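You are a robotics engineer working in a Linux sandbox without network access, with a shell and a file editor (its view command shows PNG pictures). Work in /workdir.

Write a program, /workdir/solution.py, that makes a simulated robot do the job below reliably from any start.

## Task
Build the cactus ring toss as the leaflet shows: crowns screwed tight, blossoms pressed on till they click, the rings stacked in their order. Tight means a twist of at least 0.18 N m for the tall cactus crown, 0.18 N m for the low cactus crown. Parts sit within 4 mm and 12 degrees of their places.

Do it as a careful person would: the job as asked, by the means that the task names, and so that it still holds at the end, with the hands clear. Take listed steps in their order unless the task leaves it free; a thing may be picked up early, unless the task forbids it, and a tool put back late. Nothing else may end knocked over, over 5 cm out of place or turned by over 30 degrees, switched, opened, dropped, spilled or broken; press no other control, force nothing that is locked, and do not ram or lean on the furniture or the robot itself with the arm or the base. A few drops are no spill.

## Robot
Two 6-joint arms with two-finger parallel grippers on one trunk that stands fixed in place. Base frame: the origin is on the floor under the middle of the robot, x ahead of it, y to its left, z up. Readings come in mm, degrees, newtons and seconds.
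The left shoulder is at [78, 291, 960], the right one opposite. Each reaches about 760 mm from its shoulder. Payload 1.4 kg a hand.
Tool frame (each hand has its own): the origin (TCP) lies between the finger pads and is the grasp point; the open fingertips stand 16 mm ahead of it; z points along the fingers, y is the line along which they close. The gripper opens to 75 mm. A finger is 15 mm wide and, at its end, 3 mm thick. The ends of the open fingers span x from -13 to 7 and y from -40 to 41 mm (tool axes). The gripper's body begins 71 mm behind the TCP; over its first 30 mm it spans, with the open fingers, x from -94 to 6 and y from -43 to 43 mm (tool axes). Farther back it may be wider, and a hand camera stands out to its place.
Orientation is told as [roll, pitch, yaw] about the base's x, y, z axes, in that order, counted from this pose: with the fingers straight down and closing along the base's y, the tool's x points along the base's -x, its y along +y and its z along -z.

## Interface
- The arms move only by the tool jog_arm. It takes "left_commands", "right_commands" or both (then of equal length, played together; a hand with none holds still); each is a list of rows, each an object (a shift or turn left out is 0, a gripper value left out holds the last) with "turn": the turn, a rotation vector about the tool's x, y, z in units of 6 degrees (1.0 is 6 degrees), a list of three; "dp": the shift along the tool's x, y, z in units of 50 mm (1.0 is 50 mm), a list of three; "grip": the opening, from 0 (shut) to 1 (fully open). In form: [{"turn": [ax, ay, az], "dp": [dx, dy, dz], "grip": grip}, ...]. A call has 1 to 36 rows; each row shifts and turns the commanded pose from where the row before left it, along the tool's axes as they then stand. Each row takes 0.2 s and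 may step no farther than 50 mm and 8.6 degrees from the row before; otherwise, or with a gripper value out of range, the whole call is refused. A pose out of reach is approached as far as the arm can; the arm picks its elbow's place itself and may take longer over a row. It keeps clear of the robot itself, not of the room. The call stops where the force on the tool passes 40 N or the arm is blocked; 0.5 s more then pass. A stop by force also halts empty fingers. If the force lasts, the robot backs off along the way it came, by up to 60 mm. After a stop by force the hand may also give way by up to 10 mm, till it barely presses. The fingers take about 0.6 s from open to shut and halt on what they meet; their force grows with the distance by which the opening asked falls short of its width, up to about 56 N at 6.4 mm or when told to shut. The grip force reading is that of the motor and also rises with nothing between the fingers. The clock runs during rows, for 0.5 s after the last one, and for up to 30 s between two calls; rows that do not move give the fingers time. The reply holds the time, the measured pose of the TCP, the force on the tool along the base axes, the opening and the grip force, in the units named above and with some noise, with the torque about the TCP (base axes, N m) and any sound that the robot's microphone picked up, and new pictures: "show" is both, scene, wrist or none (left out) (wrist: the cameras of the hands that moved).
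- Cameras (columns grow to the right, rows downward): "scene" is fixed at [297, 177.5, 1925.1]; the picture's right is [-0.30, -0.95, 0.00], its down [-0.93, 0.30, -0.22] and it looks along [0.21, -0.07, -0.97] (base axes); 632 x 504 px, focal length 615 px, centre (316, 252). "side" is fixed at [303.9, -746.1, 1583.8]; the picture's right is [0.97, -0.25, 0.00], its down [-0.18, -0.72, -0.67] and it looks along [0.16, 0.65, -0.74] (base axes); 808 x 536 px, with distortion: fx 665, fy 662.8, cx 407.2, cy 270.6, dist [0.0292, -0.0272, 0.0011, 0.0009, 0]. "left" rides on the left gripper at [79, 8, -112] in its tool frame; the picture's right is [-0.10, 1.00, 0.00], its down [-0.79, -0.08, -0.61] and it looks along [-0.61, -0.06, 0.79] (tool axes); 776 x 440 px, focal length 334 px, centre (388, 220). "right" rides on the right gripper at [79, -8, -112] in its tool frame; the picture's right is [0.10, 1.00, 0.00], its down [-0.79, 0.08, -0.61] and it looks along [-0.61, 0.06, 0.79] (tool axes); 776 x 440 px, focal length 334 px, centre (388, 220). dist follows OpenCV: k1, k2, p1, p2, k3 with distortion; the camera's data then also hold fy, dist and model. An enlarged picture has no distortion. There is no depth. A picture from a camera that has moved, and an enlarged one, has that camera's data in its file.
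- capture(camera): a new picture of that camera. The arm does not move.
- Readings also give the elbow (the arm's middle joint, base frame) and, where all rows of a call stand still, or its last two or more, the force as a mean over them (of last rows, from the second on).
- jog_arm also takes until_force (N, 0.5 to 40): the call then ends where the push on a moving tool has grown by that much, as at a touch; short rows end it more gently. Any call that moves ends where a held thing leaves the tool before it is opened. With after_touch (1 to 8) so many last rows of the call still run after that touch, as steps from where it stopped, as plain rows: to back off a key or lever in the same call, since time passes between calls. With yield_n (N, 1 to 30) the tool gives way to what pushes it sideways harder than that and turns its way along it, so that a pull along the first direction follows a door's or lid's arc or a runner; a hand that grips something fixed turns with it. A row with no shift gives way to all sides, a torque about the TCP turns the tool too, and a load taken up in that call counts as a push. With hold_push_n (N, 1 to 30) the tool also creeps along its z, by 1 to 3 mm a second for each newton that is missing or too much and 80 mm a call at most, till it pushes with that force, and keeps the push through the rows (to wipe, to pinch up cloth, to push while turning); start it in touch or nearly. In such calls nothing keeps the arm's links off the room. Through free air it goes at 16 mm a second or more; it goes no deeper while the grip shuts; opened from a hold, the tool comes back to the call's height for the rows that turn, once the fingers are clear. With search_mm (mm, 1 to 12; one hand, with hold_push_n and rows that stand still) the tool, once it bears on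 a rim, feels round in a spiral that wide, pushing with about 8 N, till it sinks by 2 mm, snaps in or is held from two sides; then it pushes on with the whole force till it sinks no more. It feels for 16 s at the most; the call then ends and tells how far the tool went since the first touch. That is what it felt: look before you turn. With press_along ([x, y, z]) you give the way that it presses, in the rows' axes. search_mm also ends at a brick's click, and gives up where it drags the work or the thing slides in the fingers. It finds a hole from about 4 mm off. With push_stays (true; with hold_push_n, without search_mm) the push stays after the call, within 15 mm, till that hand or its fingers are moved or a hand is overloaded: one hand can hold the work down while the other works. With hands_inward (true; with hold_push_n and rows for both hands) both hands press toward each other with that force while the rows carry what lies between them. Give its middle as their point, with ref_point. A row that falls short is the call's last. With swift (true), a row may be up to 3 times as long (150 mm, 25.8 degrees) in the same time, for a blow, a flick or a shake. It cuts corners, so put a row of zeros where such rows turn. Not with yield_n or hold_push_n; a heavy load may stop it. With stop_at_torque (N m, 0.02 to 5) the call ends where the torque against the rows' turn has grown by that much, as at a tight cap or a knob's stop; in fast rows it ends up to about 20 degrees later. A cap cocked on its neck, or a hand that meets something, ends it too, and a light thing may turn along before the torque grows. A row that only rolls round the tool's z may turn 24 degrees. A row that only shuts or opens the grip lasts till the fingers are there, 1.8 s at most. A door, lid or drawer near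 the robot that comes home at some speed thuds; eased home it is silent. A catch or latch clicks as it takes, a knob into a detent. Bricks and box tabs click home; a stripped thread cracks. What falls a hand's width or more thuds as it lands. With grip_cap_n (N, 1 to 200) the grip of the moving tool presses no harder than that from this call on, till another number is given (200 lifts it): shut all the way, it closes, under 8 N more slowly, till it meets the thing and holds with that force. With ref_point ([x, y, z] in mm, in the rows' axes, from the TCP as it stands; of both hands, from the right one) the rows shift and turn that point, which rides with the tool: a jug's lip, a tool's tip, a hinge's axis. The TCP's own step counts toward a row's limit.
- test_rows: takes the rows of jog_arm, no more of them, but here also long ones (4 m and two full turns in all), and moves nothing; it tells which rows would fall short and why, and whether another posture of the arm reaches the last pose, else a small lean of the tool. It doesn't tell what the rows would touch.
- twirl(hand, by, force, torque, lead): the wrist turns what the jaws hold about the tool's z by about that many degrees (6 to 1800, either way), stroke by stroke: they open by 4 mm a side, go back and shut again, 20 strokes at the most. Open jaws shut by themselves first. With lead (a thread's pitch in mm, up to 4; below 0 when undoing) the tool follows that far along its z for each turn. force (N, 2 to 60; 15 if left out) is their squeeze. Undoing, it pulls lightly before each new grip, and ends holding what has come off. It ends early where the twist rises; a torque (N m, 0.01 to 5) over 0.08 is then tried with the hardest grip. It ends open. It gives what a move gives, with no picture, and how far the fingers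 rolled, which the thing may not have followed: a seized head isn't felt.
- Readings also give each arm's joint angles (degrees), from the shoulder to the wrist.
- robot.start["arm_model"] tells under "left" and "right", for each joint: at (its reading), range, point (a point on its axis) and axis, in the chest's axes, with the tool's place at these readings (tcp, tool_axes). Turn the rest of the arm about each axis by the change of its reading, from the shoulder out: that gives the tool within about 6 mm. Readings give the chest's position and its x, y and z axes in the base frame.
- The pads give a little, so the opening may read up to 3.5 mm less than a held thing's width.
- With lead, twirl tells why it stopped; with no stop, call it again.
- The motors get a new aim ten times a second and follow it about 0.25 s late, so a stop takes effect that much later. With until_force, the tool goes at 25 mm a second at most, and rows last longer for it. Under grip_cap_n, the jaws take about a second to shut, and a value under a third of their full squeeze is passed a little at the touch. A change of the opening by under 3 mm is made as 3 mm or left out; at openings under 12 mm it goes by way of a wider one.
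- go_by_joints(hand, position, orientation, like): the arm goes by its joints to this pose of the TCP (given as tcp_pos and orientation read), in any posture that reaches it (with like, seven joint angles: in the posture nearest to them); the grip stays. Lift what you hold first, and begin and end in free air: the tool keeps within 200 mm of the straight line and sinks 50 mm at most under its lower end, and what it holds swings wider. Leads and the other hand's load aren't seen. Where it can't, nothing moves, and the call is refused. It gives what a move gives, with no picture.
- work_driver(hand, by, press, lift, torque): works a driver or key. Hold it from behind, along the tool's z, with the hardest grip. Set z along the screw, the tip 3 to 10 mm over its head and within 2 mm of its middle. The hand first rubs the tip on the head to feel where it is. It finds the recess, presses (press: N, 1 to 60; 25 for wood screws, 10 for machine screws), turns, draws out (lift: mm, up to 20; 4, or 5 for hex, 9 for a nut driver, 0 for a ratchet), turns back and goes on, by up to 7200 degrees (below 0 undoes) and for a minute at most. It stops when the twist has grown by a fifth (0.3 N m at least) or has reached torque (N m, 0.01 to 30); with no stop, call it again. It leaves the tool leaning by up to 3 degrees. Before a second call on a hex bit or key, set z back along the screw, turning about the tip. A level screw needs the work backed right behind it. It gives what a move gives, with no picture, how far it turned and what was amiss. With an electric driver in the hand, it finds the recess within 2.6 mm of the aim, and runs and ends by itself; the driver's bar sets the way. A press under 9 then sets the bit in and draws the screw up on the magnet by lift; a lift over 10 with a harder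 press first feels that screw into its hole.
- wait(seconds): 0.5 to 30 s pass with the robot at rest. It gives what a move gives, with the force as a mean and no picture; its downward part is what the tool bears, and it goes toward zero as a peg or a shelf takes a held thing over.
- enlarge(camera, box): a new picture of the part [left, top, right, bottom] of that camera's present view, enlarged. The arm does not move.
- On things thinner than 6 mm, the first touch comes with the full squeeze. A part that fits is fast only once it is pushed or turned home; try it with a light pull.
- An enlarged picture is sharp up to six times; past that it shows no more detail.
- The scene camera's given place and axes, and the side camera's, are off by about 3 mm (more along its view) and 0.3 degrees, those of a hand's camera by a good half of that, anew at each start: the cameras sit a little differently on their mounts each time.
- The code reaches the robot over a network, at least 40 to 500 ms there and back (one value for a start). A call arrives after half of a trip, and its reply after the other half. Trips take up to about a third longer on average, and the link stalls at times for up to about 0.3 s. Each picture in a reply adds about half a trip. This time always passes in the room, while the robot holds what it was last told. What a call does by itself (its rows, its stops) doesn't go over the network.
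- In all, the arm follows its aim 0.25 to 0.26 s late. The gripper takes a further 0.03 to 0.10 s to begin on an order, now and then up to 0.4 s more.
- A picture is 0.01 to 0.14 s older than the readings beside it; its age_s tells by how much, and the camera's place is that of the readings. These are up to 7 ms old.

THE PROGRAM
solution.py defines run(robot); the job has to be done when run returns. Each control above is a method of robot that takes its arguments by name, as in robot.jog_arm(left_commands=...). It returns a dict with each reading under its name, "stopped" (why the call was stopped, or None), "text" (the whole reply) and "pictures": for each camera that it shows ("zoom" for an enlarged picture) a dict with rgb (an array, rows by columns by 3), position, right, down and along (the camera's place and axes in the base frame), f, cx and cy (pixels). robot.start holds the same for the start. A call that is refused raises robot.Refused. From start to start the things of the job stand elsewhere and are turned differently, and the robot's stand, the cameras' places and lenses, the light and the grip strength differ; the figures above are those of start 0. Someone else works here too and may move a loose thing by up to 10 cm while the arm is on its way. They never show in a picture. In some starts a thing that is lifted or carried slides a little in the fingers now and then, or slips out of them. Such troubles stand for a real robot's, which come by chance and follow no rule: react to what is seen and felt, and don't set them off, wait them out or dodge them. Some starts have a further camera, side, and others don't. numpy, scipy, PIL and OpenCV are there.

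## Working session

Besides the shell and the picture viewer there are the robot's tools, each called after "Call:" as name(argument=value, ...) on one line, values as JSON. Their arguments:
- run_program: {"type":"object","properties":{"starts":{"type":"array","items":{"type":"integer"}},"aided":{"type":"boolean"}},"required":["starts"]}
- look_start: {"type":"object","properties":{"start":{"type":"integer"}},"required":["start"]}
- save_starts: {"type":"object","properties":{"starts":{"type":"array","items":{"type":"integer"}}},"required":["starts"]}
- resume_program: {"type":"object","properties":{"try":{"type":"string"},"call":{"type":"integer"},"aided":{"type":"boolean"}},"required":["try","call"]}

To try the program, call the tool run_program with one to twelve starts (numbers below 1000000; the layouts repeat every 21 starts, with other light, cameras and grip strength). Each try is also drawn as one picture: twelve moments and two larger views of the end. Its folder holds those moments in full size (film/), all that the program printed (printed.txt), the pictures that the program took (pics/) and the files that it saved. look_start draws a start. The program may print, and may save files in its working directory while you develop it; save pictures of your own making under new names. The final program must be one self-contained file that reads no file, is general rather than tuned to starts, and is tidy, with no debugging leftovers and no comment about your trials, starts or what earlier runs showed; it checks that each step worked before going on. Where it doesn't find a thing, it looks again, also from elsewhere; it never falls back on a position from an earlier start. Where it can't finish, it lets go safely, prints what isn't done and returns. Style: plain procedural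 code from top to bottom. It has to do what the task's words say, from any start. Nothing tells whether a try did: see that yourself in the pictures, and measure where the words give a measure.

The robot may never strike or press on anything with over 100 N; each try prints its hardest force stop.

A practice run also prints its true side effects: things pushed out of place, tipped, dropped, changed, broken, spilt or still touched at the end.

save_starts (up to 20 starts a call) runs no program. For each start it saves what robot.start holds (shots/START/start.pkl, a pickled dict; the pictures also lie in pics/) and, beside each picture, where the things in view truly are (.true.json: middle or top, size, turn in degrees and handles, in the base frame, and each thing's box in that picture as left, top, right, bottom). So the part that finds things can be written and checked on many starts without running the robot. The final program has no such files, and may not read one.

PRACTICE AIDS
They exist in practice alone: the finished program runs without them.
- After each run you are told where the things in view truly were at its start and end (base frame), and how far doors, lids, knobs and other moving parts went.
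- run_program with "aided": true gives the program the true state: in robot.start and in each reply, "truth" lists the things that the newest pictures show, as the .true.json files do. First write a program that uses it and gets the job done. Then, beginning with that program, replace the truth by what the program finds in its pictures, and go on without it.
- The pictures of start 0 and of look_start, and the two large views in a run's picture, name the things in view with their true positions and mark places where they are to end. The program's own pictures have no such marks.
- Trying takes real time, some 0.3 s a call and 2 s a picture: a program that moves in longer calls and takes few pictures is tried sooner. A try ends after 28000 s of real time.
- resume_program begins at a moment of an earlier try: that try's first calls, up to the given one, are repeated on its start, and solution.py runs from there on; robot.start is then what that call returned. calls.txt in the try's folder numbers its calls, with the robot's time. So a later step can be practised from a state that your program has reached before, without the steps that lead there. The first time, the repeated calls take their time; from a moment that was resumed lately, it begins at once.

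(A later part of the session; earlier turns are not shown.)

```bash
cd /workdir; cat src/p2_vision.py
```

```text
# ---------------------------------------------------------------- pictures

HUES = ((WOOD, 245, 300, 0.19), (GREEN, 185, 231, 0.45), (LIME, 231, 258, 0.5), (YELLOW, 258, 277, 0.56),
        (YELLOW, 258, 284, 0.85), (ORANGE, 292, 325, 0.55), (ORANGE, 284, 325, 0.85), (RED, 340, 375, 0.55),
        (PINK, 18, 55, 0.25), (BLUE, 115, 170, 0.45))


def square(size):
    return np.ones((size, size), np.uint8)


def sample(image, xy, how=cv2.INTER_LINEAR):
    xy = xy.astype(np.float32)
    return cv2.remap(image, xy[..., 0], xy[..., 1], how)


def colour_labels(rgb, camera):
    """Name each pixel's colour, judged against the table's own tint in this camera."""
    logs = np.log(cv2.GaussianBlur(rgb, (0, 0), 0.8).astype(np.float32) + 4)
    u, v, light = logs[..., 0] - logs[..., 1], logs[..., 2] - logs[..., 1], logs[..., 1]
    vivid = ((u < -0.4) & ((v < -0.15) | (v > 0.3)) | (u > 0.9)) & (light > 3.2)
    vivid = cv2.morphologyEx(vivid.astype(np.uint8), cv2.MORPH_OPEN, square(5))
    top = cv2.dilate(vivid, square(31)) > cv2.dilate(vivid, square(13))
    top &= (u > 0.06) & (u < 0.36) & (np.abs(v) < 0.18) & (light > 4)
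    tints = world.tints.setdefault(camera, [])
    if top.sum() > 1500:
        tints.append([np.median(u[top]), np.median(v[top])])
    u0, v0 = np.median(tints, axis=0) if tints else (0.2, 0.0)
    u, v = u - u0, v - v0
    strength, hue = np.hypot(u, v), np.degrees(np.arctan2(v, u))
    labels = np.where((strength < 0.16) & (u > -0.105) & (light > 3.5), TABLE, OTHER).astype(np.uint8)
    table = (labels == TABLE).astype(np.float32)
    level = (cv2.blur(table * light, (61, 61)) + 0.05) / (cv2.blur(table, (61, 61)) + 0.01)
    labels[(u <= -0.105) & (u > -0.42) & (np.abs(v) < 0.2) & (light > level - 0.12)] = WHITE
    for colour, low, high, least in HUES:
        labels[((hue - low) % 360 < high - low) & (strength > least) & (light > 2.6)] = colour
    for petals in (PINK, YELLOW):
        mask = (labels == petals).astype(np.uint8)
        cv2.drawContours(labels, cv2.findContours(mask, cv2.RETR_EXTERNAL, cv2.CHAIN_APPROX_SIMPLE)[0], -1, petals, -1)
    return labels


def camera_pose(picture):
    T = shift(picture['position'])
    T[:3, :3] = Rotation.from_matrix(np.column_stack([picture[k] for k in ('right', 'down', 'along')])).as_matrix()
    return T


def new_view(picture, camera, eye):
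    labels = colour_labels(picture['rgb'], camera)
    return Record(camera=camera, eye=eye, rgb=picture['rgb'], labels=labels, outlines={}, f=picture['f'],
                  centre=np.array([picture['cx'], picture['cy']]) - 0.5)


def pixels(view, points):
    p = local(view.eye.T, points)
    return np.clip(view.centre + view.f * p[..., :2] / np.maximum(p[..., 2:], 1), -9999, 9999)


def rays(view, xy):
    d = np.column_stack([(xy - view.centre) / view.f, np.ones(len(xy))])
    return d / norm(d, axis=1, keepdims=True) @ view.eye.T[:3, :3].T


def at_height(view, xy, z):
    origin, d = view.eye.T[:3, 3], rays(view, xy)
    return origin + d * (z - origin[2]) / np.minimum(d[:, 2:], -1e-3)


def seen_labels(view, points):
    """The colours seen at these points; OTHER where the picture doesn't tell."""
    xy = pixels(view, points).reshape(-1, points.shape[-2], 2)
    return sample(view.labels, xy, cv2.INTER_NEAREST).reshape(points.shape[:-1])


def paint(mask, view, centres, radii):
    depths = local(view.eye.T, centres)[:, 2]
    for xy, radius, depth in zip(pixels(view, centres), np.broadcast_to(radii, depths.shape), depths):
        if depth > 1.5 * radius:
            cv2.circle(mask, (int(xy[0]), int(xy[1])), int(radius * view.f / depth + 1), 1, -1)


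def outline(view, colour):
    """Edge points of a colour to a fraction of a pixel, their outward normals and the colour outside."""
    if colour not in view.outlines:
        mask = cv2.morphologyEx((view.labels == colour).astype(np.uint8), cv2.MORPH_OPEN, square(3))
        contours = [c[::2, 0] for c in cv2.findContours(mask, cv2.RETR_LIST, cv2.CHAIN_APPROX_NONE)[0] if len(c) > 14]
        xy = np.vstack(contours + [np.zeros((0, 2), int)])[:30000]
        xy = xy[((xy > 4) & (xy < np.array(mask.shape[::-1]) - 5)).all(1)]
        if len(xy) == 0:
            view.outlines[colour] = xy, xy, np.zeros(0, int)
            return view.outlines[colour]
        soft = cv2.GaussianBlur(mask.astype(np.float32), (0, 0), 1.6)
        x, y = xy.T
        normals = np.column_stack([soft[y, x - 1] - soft[y, x + 1], soft[y - 1, x] - soft[y + 1, x]])
        normals /= norm(normals, axis=1, keepdims=True) + 1e-9
        across = xy[:, None] + normals[:, None] * np.arange(-2.5, 3.6, 0.5)[:, None]
        tones = sample(view.rgb.astype(np.float32), across)
        tones -= 0.8 * tones.mean(2, keepdims=True)
        inner, outer = tones[:, :2].mean(1, keepdims=True), tones[:, -2:].mean(1, keepdims=True)
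        share = ((tones - outer) * (inner - outer)).sum(2) / (((inner - outer) ** 2).sum(2) + 1e-6)
        edge = 0.5 * np.clip(share, 0, 1).sum(1) - 2.75
        beyond = sample(view.labels, across[:, -1:], cv2.INTER_NEAREST)[:, 0]
        view.outlines[colour] = xy + normals * edge[:, None], normals, beyond
    return view.outlines[colour]


# ---------------------------------------------------------------- fitting models to outlines

def graze(thing, origin, directions):
    """By how much each ray misses the thing (below 0: cuts into it), and where it comes nearest."""
    what = thing.kind
    start, d = local(thing.T, origin), directions @ thing.T[:3, :3]
    along = d @ (what.middle - start)
    offsets = np.linspace(-what.radius, what.radius, 40 if what.colour == WOOD else 14)
    for _ in range(4):
        tried = along[:, None] + offsets
        distance = what.shape(*(start[i] + tried * d[:, i:i + 1] for i in range(3)))
        best = np.arange(len(d)), distance.argmin(1)
        along, offsets = tried[best], np.linspace(-1, 1, 7) * (offsets[1] - offsets[0])
    return distance[best], start + along[:, None] * d


def matches(view, things, gate):
    """For each thing, the outline points that lie nearer to it than to any other of its colour."""
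    origin, found = view.eye.T[:3, 3], []
    for colour in {t.kind.colour for t in things}:
        xy, normals, beyond = outline(view, colour)
        d, least, tried = rays(view, xy), np.full(len(xy), np.inf), []
        keep = np.zeros(len(xy), bool)
        near = {}
        for thing in (t for t in things if t.kind.colour == colour):
            to = middle_of(thing) - origin
            near[thing] = np.flatnonzero((d @ to > 20) & (to @ to - (d @ to) ** 2 < (thing.kind.radius + gate) ** 2))
            keep[near[thing][::1 + len(near[thing]) // (400 if colour == WOOD else 110)]] = True
        for thing, index in near.items():
            index = index[keep[index]]
            if len(index) > 4:
                miss, points = graze(thing, origin, d[index])
                least[index] = np.minimum(least[index], miss)
                tried.append((thing, index, miss, points))
        for thing, index, miss, points in tried:
            own = (miss <= least[index]) & (miss < gate)
            index, miss, points = index[own], miss[own], points[own]
            if len(index) > 4:
                out = slope(thing.kind.shape, points) @ thing.T[:3, :3].T
                out -= d[index] * (out * d[index]).sum(1, keepdims=True)
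                out /= norm(out, axis=1, keepdims=True) + 1e-9
                points = placed(thing.T, points)
                found.append(Record(thing=thing, miss=miss, points=points, out=out, beyond=beyond[index],
                                    facing=((out @ view.eye.T[:3, :2]) * normals[index]).sum(1) > 0.5,
                                    pixel=norm(points - origin, axis=1) / view.f))
    return found


def fit(views, things, scales=(6, 4, 2.5, 1.5, 1, 0.6, 0.5), eyes=True):
    """Move the things, and the cameras too, till the models agree with the outlines."""
    nodes = list(things) + (list({id(v.eye): v.eye for v in views}.values()) if eyes else [])
    slots = {node: np.arange(6 * i, 6 * i + 6) for i, node in enumerate(nodes)}
    for scale in scales:
        for thing in things:
            if thing.seat is not None:
                thing.expected = world.board.T @ thing.seat
        stiffness = np.concatenate([node.play ** -2.0 for node in nodes])
        H, pull = np.diag(stiffness), stiffness * np.concatenate([gap(node.T, node.expected) for node in nodes])
        for view in views:
            for m in matches(view, things, 3 * scale + 3):
                weight = m.facing / (1 + m.miss ** 2 / (scale ** 2 + m.pixel ** 2)) ** 2
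                weight /= (0.04 + 0.25 * m.pixel ** 2 + 0.1 * scale ** 2) * (1 + weight.sum() / 25)
                movers = [(m.thing, -1)] + [(view.eye, 1)] * eyes
                J = np.hstack([sign * np.hstack([m.out, np.radians(np.cross(m.points - node.T[:3, 3], m.out))])
                               for node, sign in movers])
                # The outline as a whole may come out a little fat or thin.
                swell, firmness = J.T @ weight, weight.sum() + 1 / (0.04 + 0.25 * m.pixel.mean() ** 2)
                slot = np.concatenate([slots[node] for node, _ in movers])
                H[np.ix_(slot, slot)] += J.T @ (J * weight[:, None]) - np.outer(swell, swell) / firmness
                pull[slot] += J.T @ (weight * m.miss) - swell * (weight @ m.miss) / firmness
        steps = -np.linalg.solve(H, pull)
        for node, slot in slots.items():
            node.T, node.firmness = nudged(node.T, steps[slot]), H[np.ix_(slot, slot)]


def agreement(views, thing):
    """How well the pictures bear the thing out (0 to 1), and how much of it they show (in whole views)."""
    colour = thing.kind.colour
    ground = (TABLE,) if colour == WOOD else (TABLE, WOOD)
    rivals = [t for t in world.things if t.kind.colour == colour and t is not thing]
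    total = shown = weights = 0.0
    for view in views:
        labels = seen_labels(view, placed(thing.T, thing.kind.probes))
        own, bare = np.mean(labels == colour), np.isin(labels, ground).mean()
        if own + bare < 0.15:
            continue
        close = 0.0
        for m in matches(view, rivals + [thing], 8):
            if m.thing is thing:
                hit = m.facing / (1 + (m.miss ** 2 / (1 + 2 * m.pixel ** 2)) ** 2)
                stray = np.isin(m.beyond, ground) | (colour == WOOD) & (m.beyond == OTHER) & (m.miss < -3)
                close = hit.sum() / (np.maximum(hit, stray).sum() + 1)
        weight = (own + bare) / (0.5 + norm(middle_of(thing) - view.eye.T[:3, 3]) / view.f)
        total += weight * close * own / (own + bare)
        weights += weight
        shown += own + bare
    return total / (weights + 1e-9), shown


# ---------------------------------------------------------------- finding things

PART_COLOURS = (GREEN, LIME, YELLOW, ORANGE, RED, PINK, BLUE, WHITE)
ANY_WAY = shift(np.zeros((500, 3)))
ANY_WAY[:, :3, :3] = Rotation.random(500, 1).as_matrix()


def ground_under(point):
    for thing in world.things:
        if thing.kind.colour == WOOD and thing.kind.shape(*local(thing.T, point)[:2], 6.0) < 0:
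            return world.table + (BOARD_TOP if thing is world.board else RACK_TOP)
    return world.table


def explained(view, colour):
    mask = np.zeros(view.labels.shape, np.uint8)
    for thing in world.things:
        if thing.kind.colour == colour:
            paint(mask, view, placed(thing.T, thing.kind.skin[::7]), 4 + thing.kind.radius / 25)
    return mask


def guesses(view, seed, what, poses, count):
    """Slide the kind's silhouette over the picture near the seed, in each pose; the best fits first."""
    cells, cell = 80, max(2.4, what.radius / 22)
    origin = view.eye.T[:3, 3]
    ray = (seed - origin) / norm(seed - origin)
    axes = np.linalg.svd(ray[None])[2][1:]
    window = seed + (np.moveaxis(np.indices((cells, cells)), 0, -1) - cells // 2) * cell @ axes
    labels = seen_labels(view, window)
    own = labels == what.colour
    fresh = own & (sample(explained(view, what.colour), pixels(view, window), cv2.INTER_NEAREST) == 0)
    bare = ~own & ((labels == TABLE) | (labels == WOOD))
    spectra = np.fft.rfft2(np.array([fresh + 0.3 * (own & ~fresh) - 1.0 * bare, fresh], np.float32))
    slide = np.fft.fftfreq(cells, 1 / cells)
    allowed = np.hypot(*np.meshgrid(slide, slide)) * cell < min(what.radius + 5, 130)
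    found = []
    for T in poses:
        points = (what.skin - what.middle) @ T[:3, :3].T
        body = np.zeros((cells, cells), np.uint8)
        body[tuple(np.round(points @ axes.T / cell).astype(int).T + cells // 2)] = 1
        rim = cv2.dilate(body, square(5)) - body
        both = np.fft.rfft2(np.array([body, rim], np.float32)).conj()
        scores = np.fft.irfft2(spectra[0] * both[0] - spectra[1] * both[1]) * allowed / body.sum()
        i, j = np.unravel_index(scores.argmax(), scores.shape)
        towards = seed + np.array([slide[i], slide[j]]) * cell @ axes - origin
        z = (world.table if what.colour == WOOD else ground_under(origin + towards)) - points[:, 2].min()
        middle = origin + towards * (z - origin[2]) / min(towards[2], -1)
        found.append((scores[i, j], shift(middle - placed(T, what.middle[None])[0]) @ T))
    return sorted(found, key=lambda f: -f[0])[:count]


def identify(views, view, seed, kinds):
    """The thing of these kinds that best explains the blob at the seed, judged in all the views."""
    def tried(what, T, play):
        thing = new_thing(what, T, play)
        fit(views, [thing], (4, 2.5, 1.5, 1, 0.6), eyes=False)
        thing.score, thing.shown = agreement(views, thing)
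        thing.score -= 0.04 * (play is LEANING)
        return thing

    starts = []
    for what in kinds:
        for rest in what.rests:
            level = rest[2, 2] ** 2 > 0.999 and what.name not in ('board', 'rack', 'cactus arm')
            poses = turn(Z, np.arange(0, 360, 360 if level else 10)) @ rest
            starts += [(score, what, T) for score, T in guesses(view, seed, what, poses, 2)]
    starts.sort(key=lambda s: -s[0])
    starts = [s for s in starts[:10] if s[0] > max(0.15, starts[0][0] - 0.25)]
    if not starts:
        return None
    views = sorted(views, key=lambda v: (v is not view, -agreement([v], new_thing(*starts[0][1:], RESTING))[1]))[:4]
    found = [tried(what, T, LEVEL if what.colour == WOOD else RESTING) for _, what, T in starts]
    best = max(found, key=lambda t: t.score)
    if best.score < 0.88 and best.kind.colour != WOOD:
        found += [tried(t.kind, t.T, LEANING) for t in sorted(found, key=lambda t: -t.score)[:3]]
        if best.kind.colour == GREEN and max(t.score for t in found) < 0.8:
            limb = KINDS['cactus arm']
            found += [tried(limb, T, LEANING) for _, T in guesses(view, seed, limb, ANY_WAY, 12)]
    return max(found, key=lambda t: t.score)


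def on_table(point):
    """Whether a part could be there: before the robot, within reason, and not on the leaflet."""
    inside = 120 < point[0] < 950 and abs(point[1]) < 750
    return inside and all(fence.kind.solid(*local(fence.T, point)) > 0 for fence in world.fences)


def blobs(view, colour):
    """Points on the table where the view shows this colour and the map has nothing to account for it."""
    mask = ((view.labels == colour) & (explained(view, colour) == 0)).astype(np.uint8)
    mask = cv2.morphologyEx(mask, cv2.MORPH_CLOSE, square(3))
    depth = cv2.distanceTransform(mask, cv2.DIST_L2, 3)
    least, most = (14, 80) if colour == WOOD else (6, 32) if colour in (GREEN, LIME) else (2.5, 17)
    _, patches, boxes, _ = cv2.connectedComponentsWithStats(mask)
    seeds = []
    for _ in range(60):
        _, width, _, xy = cv2.minMaxLoc(depth)
        if width < 1.3 or len(seeds) > 11:
            break
        point = at_height(view, np.array([xy], float), world.table + 12)[0]
        scale = view.f / norm(point - view.eye.T[:3, 3])
        patch = patches[xy[1], xy[0]]
        if colour == WHITE and not 30 < boxes[patch, 2:4].max() / scale < 130:
            depth[patches == patch] = 0
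            continue
        cv2.circle(depth, xy, int(max(2 * width, (100 if colour == WOOD else 30) * scale, 8)), 0, -1)
        around = seen_labels(view, point + heading(np.arange(0, 360, 10)) * (110 if colour == WOOD else 50))
        if least < width / scale < most and scale > 0.35 and on_table(point):
            if np.mean(around == TABLE) > 0.2 or ground_under(point) > world.table:
                seeds.append(point)
    return seeds


def discover(views, colours=PART_COLOURS):
    """Add to the map what the views show and it lacks."""
    for colour in colours:
        for view in views:
            for seed in blobs(view, colour):
                taken = [t.kind for t in world.things if colour != GREEN and t.score > 0.7]
                kinds = [k for k in KINDS.values() if k.colour == colour and k not in taken]
                near = [t for t in world.things if t.kind.colour == colour]
                if kinds and all(graze(t, view.eye.T[:3, 3], rays(view, pixels(view, seed[None])))[0] > 2 for t in near):
                    thing = identify(views, view, seed, kinds)
                    if thing and thing.score > (0.4 if colour == GREEN else 0.55) and thing.shown > 0.45:
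                        admit(thing)


def admit(thing):
    """Put a thing on the map, unless a better one fills its room or is the only one of its kind."""
    def clash(other):
        same = other.kind is thing.kind and thing.kind.colour != GREEN
        return same or np.mean(other.kind.shape(*local(other.T, placed(thing.T, thing.kind.probes)).T) < -2) > 0.15

    rivals = [t for t in world.things if clash(t)]
    if all(t.seat is None and t.score < thing.score for t in rivals):
        world.things = [t for t in world.things if t not in rivals] + [thing]
        if thing.kind.name == 'board':
            world.board = thing
```

```bash
cd /workdir; cat src/p3_arms.py
```

```text
# ---------------------------------------------------------------- the arms

LOWEST = np.array([-140, -88, 19, -88, -88, -118])
HIGHEST = np.array([140, 118, 175, 88, 88, 118])
FRICTION = np.array([0.18, 0.8, 0.45, 0.45, 0.4, 0.25])  # degrees by which each joint trails its command
SAG = np.array([0, 0.05, 0.1, 0, 0, 0])
STIFFNESS = np.array([1.4, 1.4, 1.4, 0.26, 0.175, 0.175])  # N m per degree
UPPER_ARM, FOREARM, CRANK, WRIST, HAND = 264.0, 252.24, 13.76, 74.0, np.array([44, 0, 166.3])
FULL_OPENING = 75.0


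def links(q):
    """Upper arm, forearm, wrist and tool, seen from the shoulder, at the joint angles q."""
    upper = turn(Z, q[..., 0]) @ shift([20, 0, 0]) @ turn(Y, q[..., 1])
    fore = upper @ shift([0, 0, UPPER_ARM]) @ turn(Y, q[..., 2] - CRANK)
    wrist = fore @ shift([0, 0, FOREARM]) @ turn(Y, q[..., 3] + CRANK)
    return upper, fore, wrist, wrist @ shift([0, 0, WRIST]) @ turn(X, q[..., 4]) @ turn(Z, q[..., 5]) @ shift(HAND)


def angles(T):
    """Joint angles for a tool pose seen from the shoulder; out of reach gives a straight elbow."""
    centre = T[..., :3, 3] - T[..., :3, :3] @ HAND
    swing = bearing(centre)
    M = turn(Z, -swing)[..., :3, :3] @ T[..., :3, :3]
    pitch = np.arctan2(M[..., 0, 2], M[..., 2, 2]) % (2 * np.pi)
    out = norm(centre[..., :2], axis=-1) - 20 - WRIST * np.sin(pitch)
    up = centre[..., 2] - WRIST * np.cos(pitch)
    bend = np.arccos(np.clip((out ** 2 + up ** 2 - UPPER_ARM ** 2 - FOREARM ** 2) / (2 * UPPER_ARM * FOREARM), -1, 1))
    lean = np.arctan2(out, up) - np.arctan2(FOREARM * np.sin(bend), UPPER_ARM + FOREARM * np.cos(bend))
    rest = [lean, bend, pitch - lean - bend, -np.arcsin(np.clip(M[..., 1, 2], -1, 1)),
            np.arctan2(M[..., 1, 0], M[..., 1, 1])]
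    return np.stack([swing, *np.degrees(rest)], axis=-1) + [0, 0, CRANK, -CRANK, 0, 0]


def tool_at(arm, q):
    return arm.drift @ arm.base @ links(q + arm.offsets)[3]


def joints_for(arm, T):
    return angles(inverse(arm.drift @ arm.base) @ T) - arm.offsets


def leeway(arm, q):
    """Degrees left to the nearest joint limit."""
    return np.minimum(np.minimum(q - LOWEST, HIGHEST - q).min(-1), q[..., 2] + arm.offsets[2] - LOWEST[2])


def read_pose(reply, name):
    T = shift(reply[name + '_tcp_pos'])
    T[:3, :3] = Rotation.from_euler('xyz', reply[name + '_orientation'], degrees=True).as_matrix()
    return T @ DOWN


def new_arm(name, side):
    start = world.robot.start
    shoulder = shift([60, 300 * side, 960])
    q = angles(inverse(shoulder) @ read_pose(start, name))
    mount = inverse(read_pose(start, name)) @ camera_pose(start['pictures'][name])
    return Record(name=name, side=side, shoulder=shoulder, base=shoulder, drift=np.eye(4), offsets=np.zeros(6),
                  given_mount=mount, mount=mount, q=q, goal=q, command=q, opening=start[name + '_opening'],
                  held=None, grasp=None, calibrated=False)


def other(arm):
    return world.arms[arm is world.arms[0]]


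# ---------------------------------------------------------------- keeping clear

# Balls that fill the hand: x, y, z, radius. A finger's y counts from its inner face.
FINGER = np.array([[-3, 1.5, 13, 2.5], [5, 1.5, 13, 2.5], [4, 3, 3, 3.5], [-4, 3, 3, 3.5], [-12, 3, 3, 3.5],
                   [2, 5, -11, 5.5], [-10, 5, -11, 5.5], [-23, 4, -11, 4.5], [0, 7.5, -27, 8], [-18, 7.5, -27, 8],
                   [-36, 6, -27, 6.5], [-4, 11, -45, 11], [-26, 11, -45, 11], [-50, 9, -44, 9], [-70, 8, -52, 8],
                   [-86, 11, -58, 11], [-5, 20, -60, 11], [-32, 20, -60, 11], [-60, 20, -60, 11], [-86, 24, -58, 9]])
PALM = np.array([[x, y, -73, 13] for x in (-6, -44, -82) for y in (-31, 0, 31)]
                + [[-44, 0, z, 31] for z in (-100, -135, -170)]
                + [[x, 4, -119, 7] for x in (0, 20, 40, 60)] + [[82, 8, -117, 17]])
LIMBS = (np.array([[0, 0, 90, 45], [0, 0, 170, 45], [0, 0, 264, 58]]),
         np.array([[0, 0, 70, 50], [0, 0, 135, 45], [0, 0, 195, 40], [0, 0, 252, 40]]),
         np.array([[0, 0, 35, 38], [-48, 0, 74, 34], [-75, 0, 74, 34]]))


def balls(arm, q, opening, load=True):
    """Centres (one set for each row of q) and radii of balls that fill the arm and what it holds."""
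    fingers = [(FINGER + np.outer(np.broadcast_to(opening, len(q)) / 2, [0, 1, 0, 0])[:, None]) * [1, s, 1, 1]
               for s in (1, -1)]
    hand = [PALM * [1, arm.side, 1, 1]]
    if arm.held and load:
        hand.append(np.column_stack([placed(arm.grasp, arm.held.kind.sparse), np.full(40, 2)]))
    frames = [arm.drift @ arm.base @ frame for frame in links(q + arm.offsets)]
    groups = list(zip(frames, LIMBS)) + [(frames[3], group) for group in fingers + hand]
    return (np.concatenate([placed(frame, group[..., :3]) for frame, group in groups], axis=1),
            np.concatenate([group.reshape(-1, *group.shape[-2:])[0, :, 3] for _, group in groups]))


def box_distance(points, centre, half):
    beyond = np.abs(points - centre) - half
    return norm(np.maximum(beyond, 0), axis=-1) + np.minimum(beyond.max(-1), 0)


def room(points, radii, things):
    """For each set of balls, the least distance to these things."""
    least = np.full(points.shape[:-1], 60.0)
    low, high = points.min((0, 1)), points.max((0, 1))
    for thing in things:
        middle, reach = middle_of(thing), thing.kind.radius + 40
        if (middle + reach + 40 > low).all() and (middle - reach - 40 < high).all():
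            near = ((points - middle) ** 2).sum(-1) < (reach + radii) ** 2
            distance = thing.kind.solid(*local(thing.T, points[near]).T) - np.broadcast_to(radii, near.shape)[near]
            least[near] = np.minimum(least[near], distance)
    return least.min(-1)


def clearance(arm, q, opening, things=None, load=True, partner=None):
    """For each row of q, the distance to the nearest obstacle. partner: postures of the other arm to avoid."""
    points, radii = balls(arm, q, opening, load)
    beam = box_distance(local(arm.base, points[:, 4:]), [-2, -300 * arm.side, -92], [123, 420, 26]) - radii[4:] - 6
    # Behind the board the room may overhang the table, so nothing high goes there.
    back = world.back[0] - 0.09 * np.abs(points[..., 1] - world.back[1])
    overhang = corner(back - points[..., 0], world.table + 345 - points[..., 2])
    least = np.minimum((np.minimum(points[..., 2] - world.table - 1, overhang) - radii).min(1), beam.min(1))
    things = [t for t in (world.things if things is None else things) if t is not arm.held]
    least = np.minimum(least, room(points, radii, things + world.fences))
    if partner is not None:
        theirs, sizes = balls(other(arm), partner, other(arm).opening)
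        for centre, size in zip(theirs[:, sizes > 8].reshape(-1, 3), np.tile(sizes[sizes > 8], len(theirs))):
            least = np.minimum(least, (norm(points - centre, axis=-1) - radii).min(1) - size - 25)
    return least


# ---------------------------------------------------------------- moving

def take_readings(reply):
    world.reply = reply
    for arm in world.arms:
        arm.q = angles(inverse(arm.shoulder) @ read_pose(reply, arm.name))
        arm.opening = reply[arm.name + '_opening']


def rows_to(arm, commands):
    """The rows that take the arm's command through these joint angles."""
    rows = []
    for command in commands:
        step = gap(links(command)[3], links(arm.command)[3])
        pieces = int(max(norm(step[:3]) / 46, norm(step[3:]) / 7.8)) + 1
        poses = links(np.linspace(arm.command, command, pieces + 1))[3]
        for move in inverse(poses[:-1]) @ poses[1:]:
            rows.append({'dp': (move[:3, 3] / 50).tolist(),
                         'turn': (Rotation.from_matrix(move[:3, :3]).as_rotvec(degrees=True) / 6).tolist()})
        arm.command = command
    return rows


def rows_along(arm, path, extra=0):
    """Rows for a path of joint angles, each joint led by as much as its friction holds it back."""
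    path = np.vstack([arm.goal, path])
    arm.lead = FRICTION * np.tanh(np.diff(path, axis=0) / 0.02) - SAG
    arm.goal = path[-1]
    return rows_to(arm, np.clip(path[1:] + arm.lead + extra, LOWEST + 0.5, HIGHEST - 0.5))


def play(arm, rows, **options):
    for first in range(0, len(rows), 36):
        take_readings(world.robot.jog_arm(**{arm.name + '_commands': rows[first:first + 36]}, **options))
        if world.reply['stopped']:
            arm.goal = arm.command = arm.q
            raise Trouble(world.reply['stopped'])


def eased(count):
    share = np.arange(1, count + 1) / count
    return share - 0.7 * np.sin(2 * np.pi * share) / (2 * np.pi)


def straight(arm, T, speed):
    """Joint angles along the straight way from the arm's goal to T, at about that many mm a second."""
    start = tool_at(arm, arm.goal)
    step = gap(T, start)
    count = int(max(norm(step[:3]), 4 * norm(step[3:])) / (0.2 * speed)) + 1
    path = joints_for(arm, np.array([nudged(start, step * share) for share in eased(count)]))
    if leeway(arm, path).min() < min(0, leeway(arm, arm.goal)):
        raise Trouble('a pose is out of reach')
    return path


def glide(arm, T, speed=60):
    play(arm, rows_along(arm, straight(arm, T, speed)))


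def settle(arm, tolerance=0.7):
    """In free air, work off what the joints still lack of their goal."""
    for _ in range(4):
        step = gap(tool_at(arm, arm.goal), tool_at(arm, arm.q))
        if norm(step[:3]) < tolerance and norm(step[3:]) < 0.6:
            break
        lack = arm.goal - arm.q
        way = np.sign(lack) * (np.abs(lack) > 0.06)
        lead = np.maximum(way * (arm.command - arm.goal + 0.8 * lack), way * (0.8 * way * FRICTION - SAG))
        play(arm, rows_to(arm, [np.where(way, arm.goal + way * np.minimum(lead, FRICTION + 1.5), arm.command)]))


def set_fingers(arm, opening, **options):
    play(arm, [{'grip': min(opening / FULL_OPENING, 1.0)}], **options)


def route(arm, goal):
    """Joint angles, from the arm's present goal on, between which the way to this goal is free."""
    ends = np.array([arm.goal, goal])
    tools = tool_at(arm, ends)
    partner = other(arm).q[None]
    at_ends = clearance(arm, ends, arm.opening, partner=partner)
    inward = -heading(ends[:, 0])
    vias = [shift(inward[i] * back + [0, 0, up]) @ tools[i] for i in (0, 1)
            for up, back in ((50, 0), (110, 0), (190, 0), (40, 70), (110, 80), (190, 90), (0, -70), (130, -70))]
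    vias += [tool(arm.shoulder[:3, 3] + heading(a) * out + [0, 0, up], a, 30)
             for a in arm.side * np.array([-50, -15, 25, 60]) for out, up in ((300, 70), (400, 40))]
    vias = joints_for(arm, np.array(vias))
    vias = vias[leeway(arm, vias) > 2]
    nodes = np.vstack([ends, vias[clearance(arm, vias, arm.opening, partner=partner) > 3]])

    def length(a, b):
        return norm((nodes[a] - nodes[b]) * [9, 8, 6, 4, 3, 2])

    def free(a, b):
        path = np.linspace(nodes[a], nodes[b], int(length(a, b) / 12) + 3)
        tips = tool_at(arm, path)[:, None, :3, 3]
        away = norm(tips - tools[:, :3, 3], axis=-1)
        height = np.minimum((tools[:, 2, 3] - 12 + 0.6 * norm((tips - tools[:, :3, 3])[..., :2], axis=-1)).min(1),
                            world.table + 110)
        margin = np.minimum((np.minimum(at_ends, 8) - 2 + 0.1 * away).min(1), 14 if arm.calibrated else 30)
        return (tips[:, 0, 2] > height).all() and (clearance(arm, path, arm.opening, partner=partner) > margin).all()

    queue, done = [(0.0, 0.0, [0])], set()
    while queue:
        _, cost, way = heapq.heappop(queue)
        if way[-1] not in done and (len(way) == 1 or free(*way[-2:])):
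            if way[-1] == 1:
                return nodes[way]
            done.add(way[-1])
            for i in set(range(len(nodes))) - done:
                so_far = cost + length(way[-1], i) + 60
                heapq.heappush(queue, (so_far + length(i, 1), so_far, way + [i]))
    raise Trouble('no free way for the %s arm' % arm.name)


def travel(arm, goal):
    """Go to these joint angles by a free way."""
    if np.abs(goal - arm.goal).max() < 0.05:
        return
    way, path = route(arm, goal), []
    for a, b in zip(way, way[1:]):
        steps = np.array([gap(B, A) for poses in [links(np.linspace(a, b, 9))[3]] for A, B in zip(poses, poses[1:])])
        count = int(8 * max(norm(steps[:, :3], axis=1).max() / 28, norm(steps[:, 3:], axis=1).max() / 5.5)) + 2
        path.append(a + np.outer(eased(count), b - a))
    play(arm, rows_along(arm, np.vstack(path)))
    if norm(gap(tool_at(arm, arm.goal), tool_at(arm, arm.q))[:3]) > 15:
        arm.goal = arm.command = arm.q
        raise Trouble('the %s arm did not get where it was sent' % arm.name)


def park(arm):
    travel(arm, angles(inverse(arm.shoulder) @ tool([215, 550 * arm.side, 1030], 55 * arm.side, 10)))
```

```bash
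cd /workdir; cat src/p4_look.py; cat src/dev.py; cat src/replay.py; cat build.sh; cat src/t_cal.py; cat src/draw.py; cat tmp/rep.py
```

```text
# ---------------------------------------------------------------- looking

SIGHT = np.array([-0.34, 0, 0.94])  # the middle of what a hand camera sees past the fingers, in tool axes


def hide_arms(view, skip=None):
    """Blank out whatever the arms cover in a picture."""
    mask = np.zeros(view.labels.shape, np.uint8)
    for arm in world.arms:
        centres, radii = balls(arm, arm.q[None], arm.opening, load=False)
        if arm is not skip:
            paint(mask, view, centres[0], radii + (3 if arm.calibrated else 15))
            continue
        for side in (1, -1):
            wedge = np.array([[7, 0, 16], [-6, 0, 16], [7, 4, 16], [7, 25, -52], [-94, 0, -50], [7, 0, -60]])
            wedge = (wedge + [0, arm.opening / 2, 0]) * [1, side, 1]
            xy = pixels(view, placed(view.eye.T @ inverse(arm.mount), wedge)).astype(np.int32)
            cv2.fillConvexPoly(mask, cv2.convexHull(xy), 1)
        mask[int(view.centre[1] + 0.3 * view.f):] = 1
    view.labels[(cv2.dilate(mask, square(9)) > 0) & np.isin(view.labels, (TABLE, WHITE))] = OTHER
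    return view


def scene_view(point=None):
    """A picture from the scene camera, enlarged around the point if one is given."""
    if point is None:
        picture = world.robot.capture(camera='scene')['pictures']['scene']
    else:
        size = np.array(world.overview.labels.shape[::-1])
        part = size * min(0.5, 300 * world.overview.f / norm(point - world.scene_eye.T[:3, 3]) / size[0])
        start = np.clip(pixels(world.overview, point[None])[0] - part / 2, 0, size - part)
        box = [int(v) for v in (*start, *(start + part))]
        picture = world.robot.enlarge(camera='scene', box=box)['pictures']['zoom']
    return hide_arms(new_view(picture, 'scene', world.scene_eye))


def hand_view(arm):
    picture = world.robot.capture(camera=arm.name)['pictures'][arm.name]
    arm.q = angles(inverse(arm.shoulder) @ camera_pose(picture) @ inverse(arm.given_mount))
    eye = posed(arm.base @ links(arm.q + arm.offsets)[3] @ arm.mount, CALIBRATED if arm.calibrated else UNCALIBRATED)
    view = hide_arms(new_view(picture, arm.name, eye), skip=arm)
    view.q = arm.q
    return view


def trust_eye(arm, view):
    """From now on reckon the hand's place from where the fit has put its camera."""
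    arm.drift = view.eye.T @ inverse(view.eye.expected)


def in_picture(view, point, border=0.0):
    size = np.array(view.labels.shape[::-1])
    return (np.abs(pixels(view, point[None])[0] / size - 0.5) < 0.5 - border).all()


def viewpoint(arm, target, yaw, tilt, distance, partner=None, spread_yaw=60):
    """Free joint angles from which the hand's camera sees the target, as near to the wish as may be."""
    turns, tips, steps = combinations(np.linspace(-spread_yaw, spread_yaw, 9), np.arange(-20, 31, 10), [0, 60, 130, 220])
    poses = tool([0, 0, 0], yaw + turns, tilt + tips - 20)
    sight = poses[:, :3, :3] @ SIGHT
    eyes = target - (distance + steps)[:, None] * sight
    q = joints_for(arm, shift(eyes - poses[:, :3, :3] @ arm.mount[:3, 3]) @ poses)
    cost = np.abs(turns) / 25 + np.abs(tips) / 15 + steps / 90
    usable = np.flatnonzero((leeway(arm, q) > 5) & (poses[:, 2, 2] < -0.3))
    if len(usable):
        free = clearance(arm, q[usable], FULL_OPENING, partner=other(arm).q[None] if partner is None else partner)
        lines = target - sight[usable, None] * np.arange(45, distance - 40, 8.0)[:, None]
        cost[usable] += 3 * (room(lines, np.zeros(lines.shape[1]), world.things) < 12)
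        usable = usable[free > (25 if arm.calibrated else 50)]
    if not len(usable):
        raise Trouble('no place to look from')
    return q[usable[cost[usable].argmin()]]


def bring_round(view):
    """Turn a camera whose direction is known only roughly till the map falls on the right colours."""
    points = np.vstack([placed(t.T, t.kind.probes[::2 if t.kind.colour == WOOD else 15]) for t in world.things])
    colours = np.concatenate([[t.kind.colour] * len(t.kind.probes[::2 if t.kind.colour == WOOD else 15])
                              for t in world.things])
    span = np.arange(-9, 9.1, 1.5)
    turns = Rotation.from_rotvec(np.column_stack(combinations(span, span, span[2:-2:2])), degrees=True).as_matrix()
    p = local(view.eye.T, points) @ turns
    xy = view.centre + view.f * p[..., :2] / np.maximum(p[..., 2:], 1)
    scores = np.zeros(len(turns))
    for colour in set(colours) - {WHITE}:
        merit = (view.labels == colour) - 0.4 * (view.labels == TABLE)
        scores += sample(cv2.GaussianBlur(merit.astype(np.float32), (0, 0), 4), xy[:, colours == colour]).sum(1)
    view.eye.T[:3, :3] = view.eye.T[:3, :3] @ turns[scores.argmax()]


def fit_arm(arm, views):
    """Find the joint offsets, the shoulder's place and the camera's seat that explain these views."""
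    def adopt(x):
        arm.offsets, arm.base, arm.mount = x[:6], nudged(arm.shoulder, np.r_[x[6:11], 0]), nudged(arm.given_mount, x[11:])

    def misfit(x):
        adopt(x)
        eyes = tool_at(arm, np.array([v.q for v in views])) @ arm.mount
        misses = np.array([w @ gap(eye, v.eye.T) for w, eye, v in zip(whiten, eyes, views)])
        return np.r_[(misses / np.sqrt(1 + norm(misses, axis=1, keepdims=True) / 4)).ravel(), x / leeways]

    leeways = np.array([2.5] * 6 + [6, 6, 6, 0.4, 0.4] + [1.8] * 3 + [0.2] * 3)
    slack = np.diag([0.5] * 3 + [0.01] * 3)
    whiten = [np.linalg.cholesky(inverse(inverse(v.eye.firmness) + slack)).T for v in views]
    adopt(least_squares(misfit, np.zeros(17), x_scale=leeways).x)
    arm.calibrated = True
    for view in views:
        view.eye.T = tool_at(arm, view.q) @ arm.mount
        view.eye.expected, view.eye.play = view.eye.T.copy(), CALIBRATED


def face_board(views):
    """The board's outline is the same both ways round; its posts tell which way it lies."""
    posts = np.array([[x, 0, z] for x, top in ((TALL_POST, 130), (MID_POST, 84)) for z in range(40, top, 5)])
    ways = [world.board.T, world.board.T @ turn(Z, 180)]
    shown = [np.concatenate([seen_labels(v, placed(T, posts)) for v in views]) for T in ways]
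    world.board.T = ways[np.argmax([np.sum(s == WOOD) - 2 * np.isin(s, (TABLE, WHITE)).sum() for s in shown])]
    world.board.expected = world.board.T.copy()


def find_leaflet(views):
    """Box in the broad patch behind the board where no camera has seen the bare table."""
    centre = world.board.T[:3, 3]
    x, y = np.meshgrid(np.arange(70, 250, 4.0), np.arange(-520, 520, 4.0), indexing='ij')
    points = centre + np.stack([x, y, 0 * x], -1)
    labels = np.array([seen_labels(view, points) for view in views])
    paper, bare = (labels == WHITE).sum(0), (labels == TABLE).sum(0)
    covered = cv2.morphologyEx((paper > 1.5 * bare).astype(np.uint8), cv2.MORPH_CLOSE, square(9))
    covered = cv2.morphologyEx(covered, cv2.MORPH_OPEN, np.ones((7, 21), np.uint8))
    _, patches, boxes, _ = cv2.connectedComponentsWithStats(covered)
    lean, front, middle, half = 0.0, 85.0, 0.0, 220.0
    if len(boxes) > 1:
        patch = patches == 1 + boxes[1:, 4].argmax()
        across = np.flatnonzero(patch.any(0))
        side, edge = y[0, across], x[patch.argmax(0)[across], 0]
        lean = np.median((edge[len(edge) // 2:][:len(edge) // 2] - edge[:len(edge) // 2]) / (4 * (len(edge) // 2)))
        front = np.percentile(edge - lean * side, 30)
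        foot = side[edge - lean * side < front + 14]
        middle, half = (foot.min() + foot.max()) / 2, np.ptp(foot) / 2 + 6

    def shape(a, b, c):
        return box_distance(np.stack([a - 0.15 * c, b, c], -1), [110, 0, 150], [114, half, 150])

    T = shift(centre + [front + lean * middle, middle, 0]) @ turn(Z, -np.degrees(np.arctan(lean)))
    world.fences = [new_thing(Record(solid=shape, middle=np.array([110, 0, 150]), radius=half + 150), T, FIXED)]


def review(views, keep=()):
    """Fit the map to fresh views, and strike from it what they don't bear out."""
    things = [t for t in world.things if all(t is not arm.held for arm in world.arms)]
    for thing in things:
        thing.expected[:2, 3] = thing.T[:2, 3]
    fit(views, things, (3, 1.5, 0.8, 0.5))
    for thing in things:
        score, shown = agreement(views, thing)
        if thing.seat is None and shown > 0.5 and thing not in keep:
            thing.score = score
            if score < (0.5 if thing.kind.colour == WOOD else 0.7):
                world.things.remove(thing)


def survey():
    """With the arms aside, bring the map up to date from the scene camera. Gives the views taken."""
    for arm in world.arms:
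        park(arm)
    world.overview = scene_view()
    views = [world.overview]
    review(views, keep=[t for t in world.things if t.kind.colour != WOOD and agreement(views, t)[0] > 0.45])
    discover(views, [WOOD])
    for colour in PART_COLOURS:
        if colour == GREEN or not any(t.kind.colour == colour for t in world.things):
            for seed in blobs(world.overview, colour):
                if not any(in_picture(view, seed, 0.17) for view in views[:-1]):
                    views.insert(0, scene_view(seed))
    discover(views)
    return views


def look_about(arm):
    """Hand pictures of the arm's half of the table from many postures."""
    views = []
    for x, y, yaw, tilt, distance in ((-110, 380, 45, 35, 320), (60, 330, 5, 55, 400), (-170, 200, 0, 22, 330),
                                      (0, 60, -20, 60, 330), (-20, 170, -85, 42, 330), (-190, -40, -75, 38, 320),
                                      (0, 150, 25, 45, 330)):
        target = world.board.T[:3, 3] + [x, y * arm.side, 0]
        try:
            travel(arm, viewpoint(arm, target, yaw * arm.side, tilt, distance))
        except Trouble:
            continue
        views.append(hand_view(arm))
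    park(arm)
    return views


def get_bearings():
    """Map the table and learn how the arms and their cameras really stand."""
    above = survey()
    if world.board is None:
        raise Trouble('the board is not to be seen')
    world.board.play = np.array([30, 30, 100, 0.05, 0.05, 30])
    fit(above, [world.board], eyes=False)
    rise = world.board.T[2, 3] - world.table
    world.table += rise
    world.board.play, world.board.expected = LEVEL, world.board.T.copy()
    for thing in world.things:
        thing.expected[2, 3] += rise * (thing is not world.board)
    fit(above, world.things, eyes=False)
    world.back = world.board.T[:2, 3] + [70, 0]
    world.fences = [new_thing(world.board.kind, world.board.T @ turn(Z, 180), FIXED)]
    own = [look_about(arm) for arm in world.arms]
    views = own[0] + own[1]
    for view in views:
        bring_round(view)
        fit([view], [new_thing(t.kind, t.T, FIXED) for t in world.things], (12, 8, 6, 4, 3, 2, 1.5, 1))
    face_board(views)
    for arm, its in zip(world.arms, own):
        fit_arm(arm, its)
    world.scene_eye.play = np.array([3, 3, 4, 0.3, 0.3, 0.3])
    for last in (False, True):
        find_leaflet(above[-1:] + views)
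        review(above + views)
        discover(above + views, (WOOD,) + PART_COLOURS)
        for view in views:
            view.eye.play = UNCALIBRATED
        fit(above + views, world.things)
        for arm, its in zip(world.arms, own):
            fit_arm(arm, its)
    world.scene_eye.expected, world.scene_eye.play = world.scene_eye.T.copy(), FIXED


def set_up(robot):
    world.__dict__.update(robot=robot, things=[], board=None, fences=[], tints={}, reply=robot.start)
    world.arms = [new_arm('left', 1), new_arm('right', -1)]
    world.table = world.arms[0].shoulder[2, 3] - 240
    world.back = np.array([520.0, 0.0])
    world.scene_eye = posed(camera_pose(robot.start['pictures']['scene']), FIXED)




# ---- dev recorder
import builtins as _b, pickle as _pk, os as _os, time as _time, traceback as _tb
_run = run
class _Rec:
    def __init__(s, robot):
        s.r = robot; s.Refused = robot.Refused; s.start = robot.start; s.f = open('rec.pkl', 'wb'); s.n = 0; s.put('start', {}, robot.start)
    def put(s, name, kw, r):
        c = dict(r)
        if c.get('pictures'):
            c['pictures'] = {k: {**p, 'rgb': cv2.imencode('.png', p['rgb'], [cv2.IMWRITE_PNG_COMPRESSION, 1])[1]} for k, p in c['pictures'].items()}
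        _pk.dump((name, kw, c), s.f); s.f.flush()
    def __getattr__(s, name):
        def call(**kw):
            s.n += 1
            try: r = getattr(s.r, name)(**kw)
            except s.Refused as e:
                s.put(name, kw, {'refused': str(e)}); raise
            s.put(name, kw, r); return r
        return call
def print(*a):
    with open('log.txt', 'a') as f: _b.print('[%d t%.0f c%.0f]' % (world.robot.n, world.reply['t'], _time.process_time()), *a, file=f)
def run(robot):
    np.set_printoptions(precision=1, suppress=True, linewidth=200)
    try: _run(_Rec(robot))
    except Exception:
        print(_tb.format_exc()); _b.print(_tb.format_exc()[-300:])
    _b.print(open('log.txt').read().strip().split('\n')[-1][:200])
import pickle,sys,glob,time,numpy as np,cv2
np.set_printoptions(precision=1,suppress=True,linewidth=220)
def load(d):
    f=open(glob.glob(f'/workdir/runs/{d}/rec.pkl')[0],'rb'); out=[]
    while True:
        try: out.append(pickle.load(f))
        except Exception: return out
def unpack(r):
    r=dict(r)
    if r.get('pictures'): r['pictures']={k:{**p,'rgb':cv2.imdecode(p['rgb'],1)} for k,p in r['pictures'].items()}
    return r
class End(BaseException): pass
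class Replay:
    class Refused(Exception): pass
    def __init__(s,d,stop=None): s.L=load(d); s.start=unpack(s.L[0][2]); s.n=0; s.stop=stop or len(s.L)-1
    def __getattr__(s,name):
        def call(**kw):
            if s.n>=s.stop: raise End('stop at %d'%s.n)
            s.n+=1
            if s.L[s.n][0]!=name: raise End('diverged at %d: %s vs %s'%(s.n,name,s.L[s.n][0]))
            if 'refused' in s.L[s.n][2]: raise s.Refused(s.L[s.n][2]['refused'])
            return unpack(s.L[s.n][2])
        return call
def code(): return ''.join(open(f).read() for f in sorted(glob.glob('/workdir/src/p[0-9]*.py')))
#!/bin/bash
# usage: build.sh [tail.py]   (dev build with recorder);  build.sh final
cd /workdir
if [ "$1" = final ]; then cat src/p[0-9]*.py > solution.py; else cat src/p[0-9]*.py $1 src/dev.py > solution.py; fi
python -m py_compile solution.py && wc -l solution.py
def run(robot):
    set_up(robot)
    get_bearings()
    for arm in world.arms: print(arm.name, arm.offsets, gap(arm.base, arm.shoulder), gap(arm.mount, arm.given_mount))
    print(world.table, ' '.join('%s:%.2f'%(t.kind.name.replace(' ','')[:7],t.score) for t in world.things))
PAL=np.array([[0,0,0],[120,100,140],[0,160,0],[0,255,160],[100,170,200],[0,255,255],[0,130,255],[0,0,255],[255,100,255],[255,60,0],[255,255,255]],np.uint8)
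def draw(V,things,lab=False,up=1):
    im=PAL[V.labels] if lab else V.rgb[:,:,::-1].copy()
    im=cv2.resize(im,None,fx=up,fy=up,interpolation=cv2.INTER_LINEAR)
    for t in things:
        P=placed(t.T,t.kind.skin); N=slope(t.kind.shape,t.kind.skin)@t.T[:3,:3].T
        d=P-V.eye.T[:3,3]; d/=norm(d,axis=1)[:,None]
        if (local(V.eye.T,P)[:,2]<20).any(): continue
        xy=(pixels(V,P)+.5)*up-.5; lo=np.maximum(xy.min(0)-3,0).astype(int); hi=np.minimum(xy.max(0)+4,im.shape[1::-1]).astype(int)
        if (hi-lo<3).any(): continue
        st=2 if (hi-lo).prod()>40000 else 1
        g=np.stack(np.meshgrid(np.arange(lo[0],hi[0],st),np.arange(lo[1],hi[1],st)),-1)
        m=(graze(t,V.eye.T[:3,3],rays(V,(g.reshape(-1,2)+.5)/up-.5))[0]<0).reshape(g.shape[:2]).astype('u1')
        for c in cv2.findContours(m,cv2.RETR_LIST,cv2.CHAIN_APPROX_NONE)[0]:
            for x,y in c[::2,0]*st+lo: im[y,x]=(0,0,255) if t.kind.colour!=RED else (255,255,0)
        cv2.putText(im,'%s%.0f'%(t.kind.name[:2]+t.kind.name.split()[-1][0],t.score*100)+('L' if t.play is LEANING else ''),(int(lo[0]),int(lo[1])),0,.38,(0,255,255),1)
    return im
def sheet(ims,cols,f='/workdir/tmp/a.png'):
    H=max(i.shape[0] for i in ims); W=max(i.shape[1] for i in ims)
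    ims=[cv2.copyMakeBorder(i,0,H-i.shape[0],0,W-i.shape[1],0) for i in ims]
    while len(ims)%cols: ims.append(0*ims[0])
    cv2.imwrite(f,np.vstack([np.hstack(ims[i:i+cols]) for i in range(0,len(ims),cols)]))
def edit(f,*pairs):
    s=open('/workdir/src/'+f).read()
    for a,b in zip(pairs[::2],pairs[1::2]):
        assert s.count(a)==1,(s.count(a),a); s=s.replace(a,b)
    open('/workdir/src/'+f,'w').write(s)
def swap(f,name,new):
    import re
    s=open('/workdir/src/'+f).read(); a=s.index('def '+name+'('); m=re.search(r'\n\n\n',s[a:]); b=a+m.start()+1 if m else len(s)
    open('/workdir/src/'+f,'w').write(s[:a]+new.lstrip('\n')+s[b:])
```

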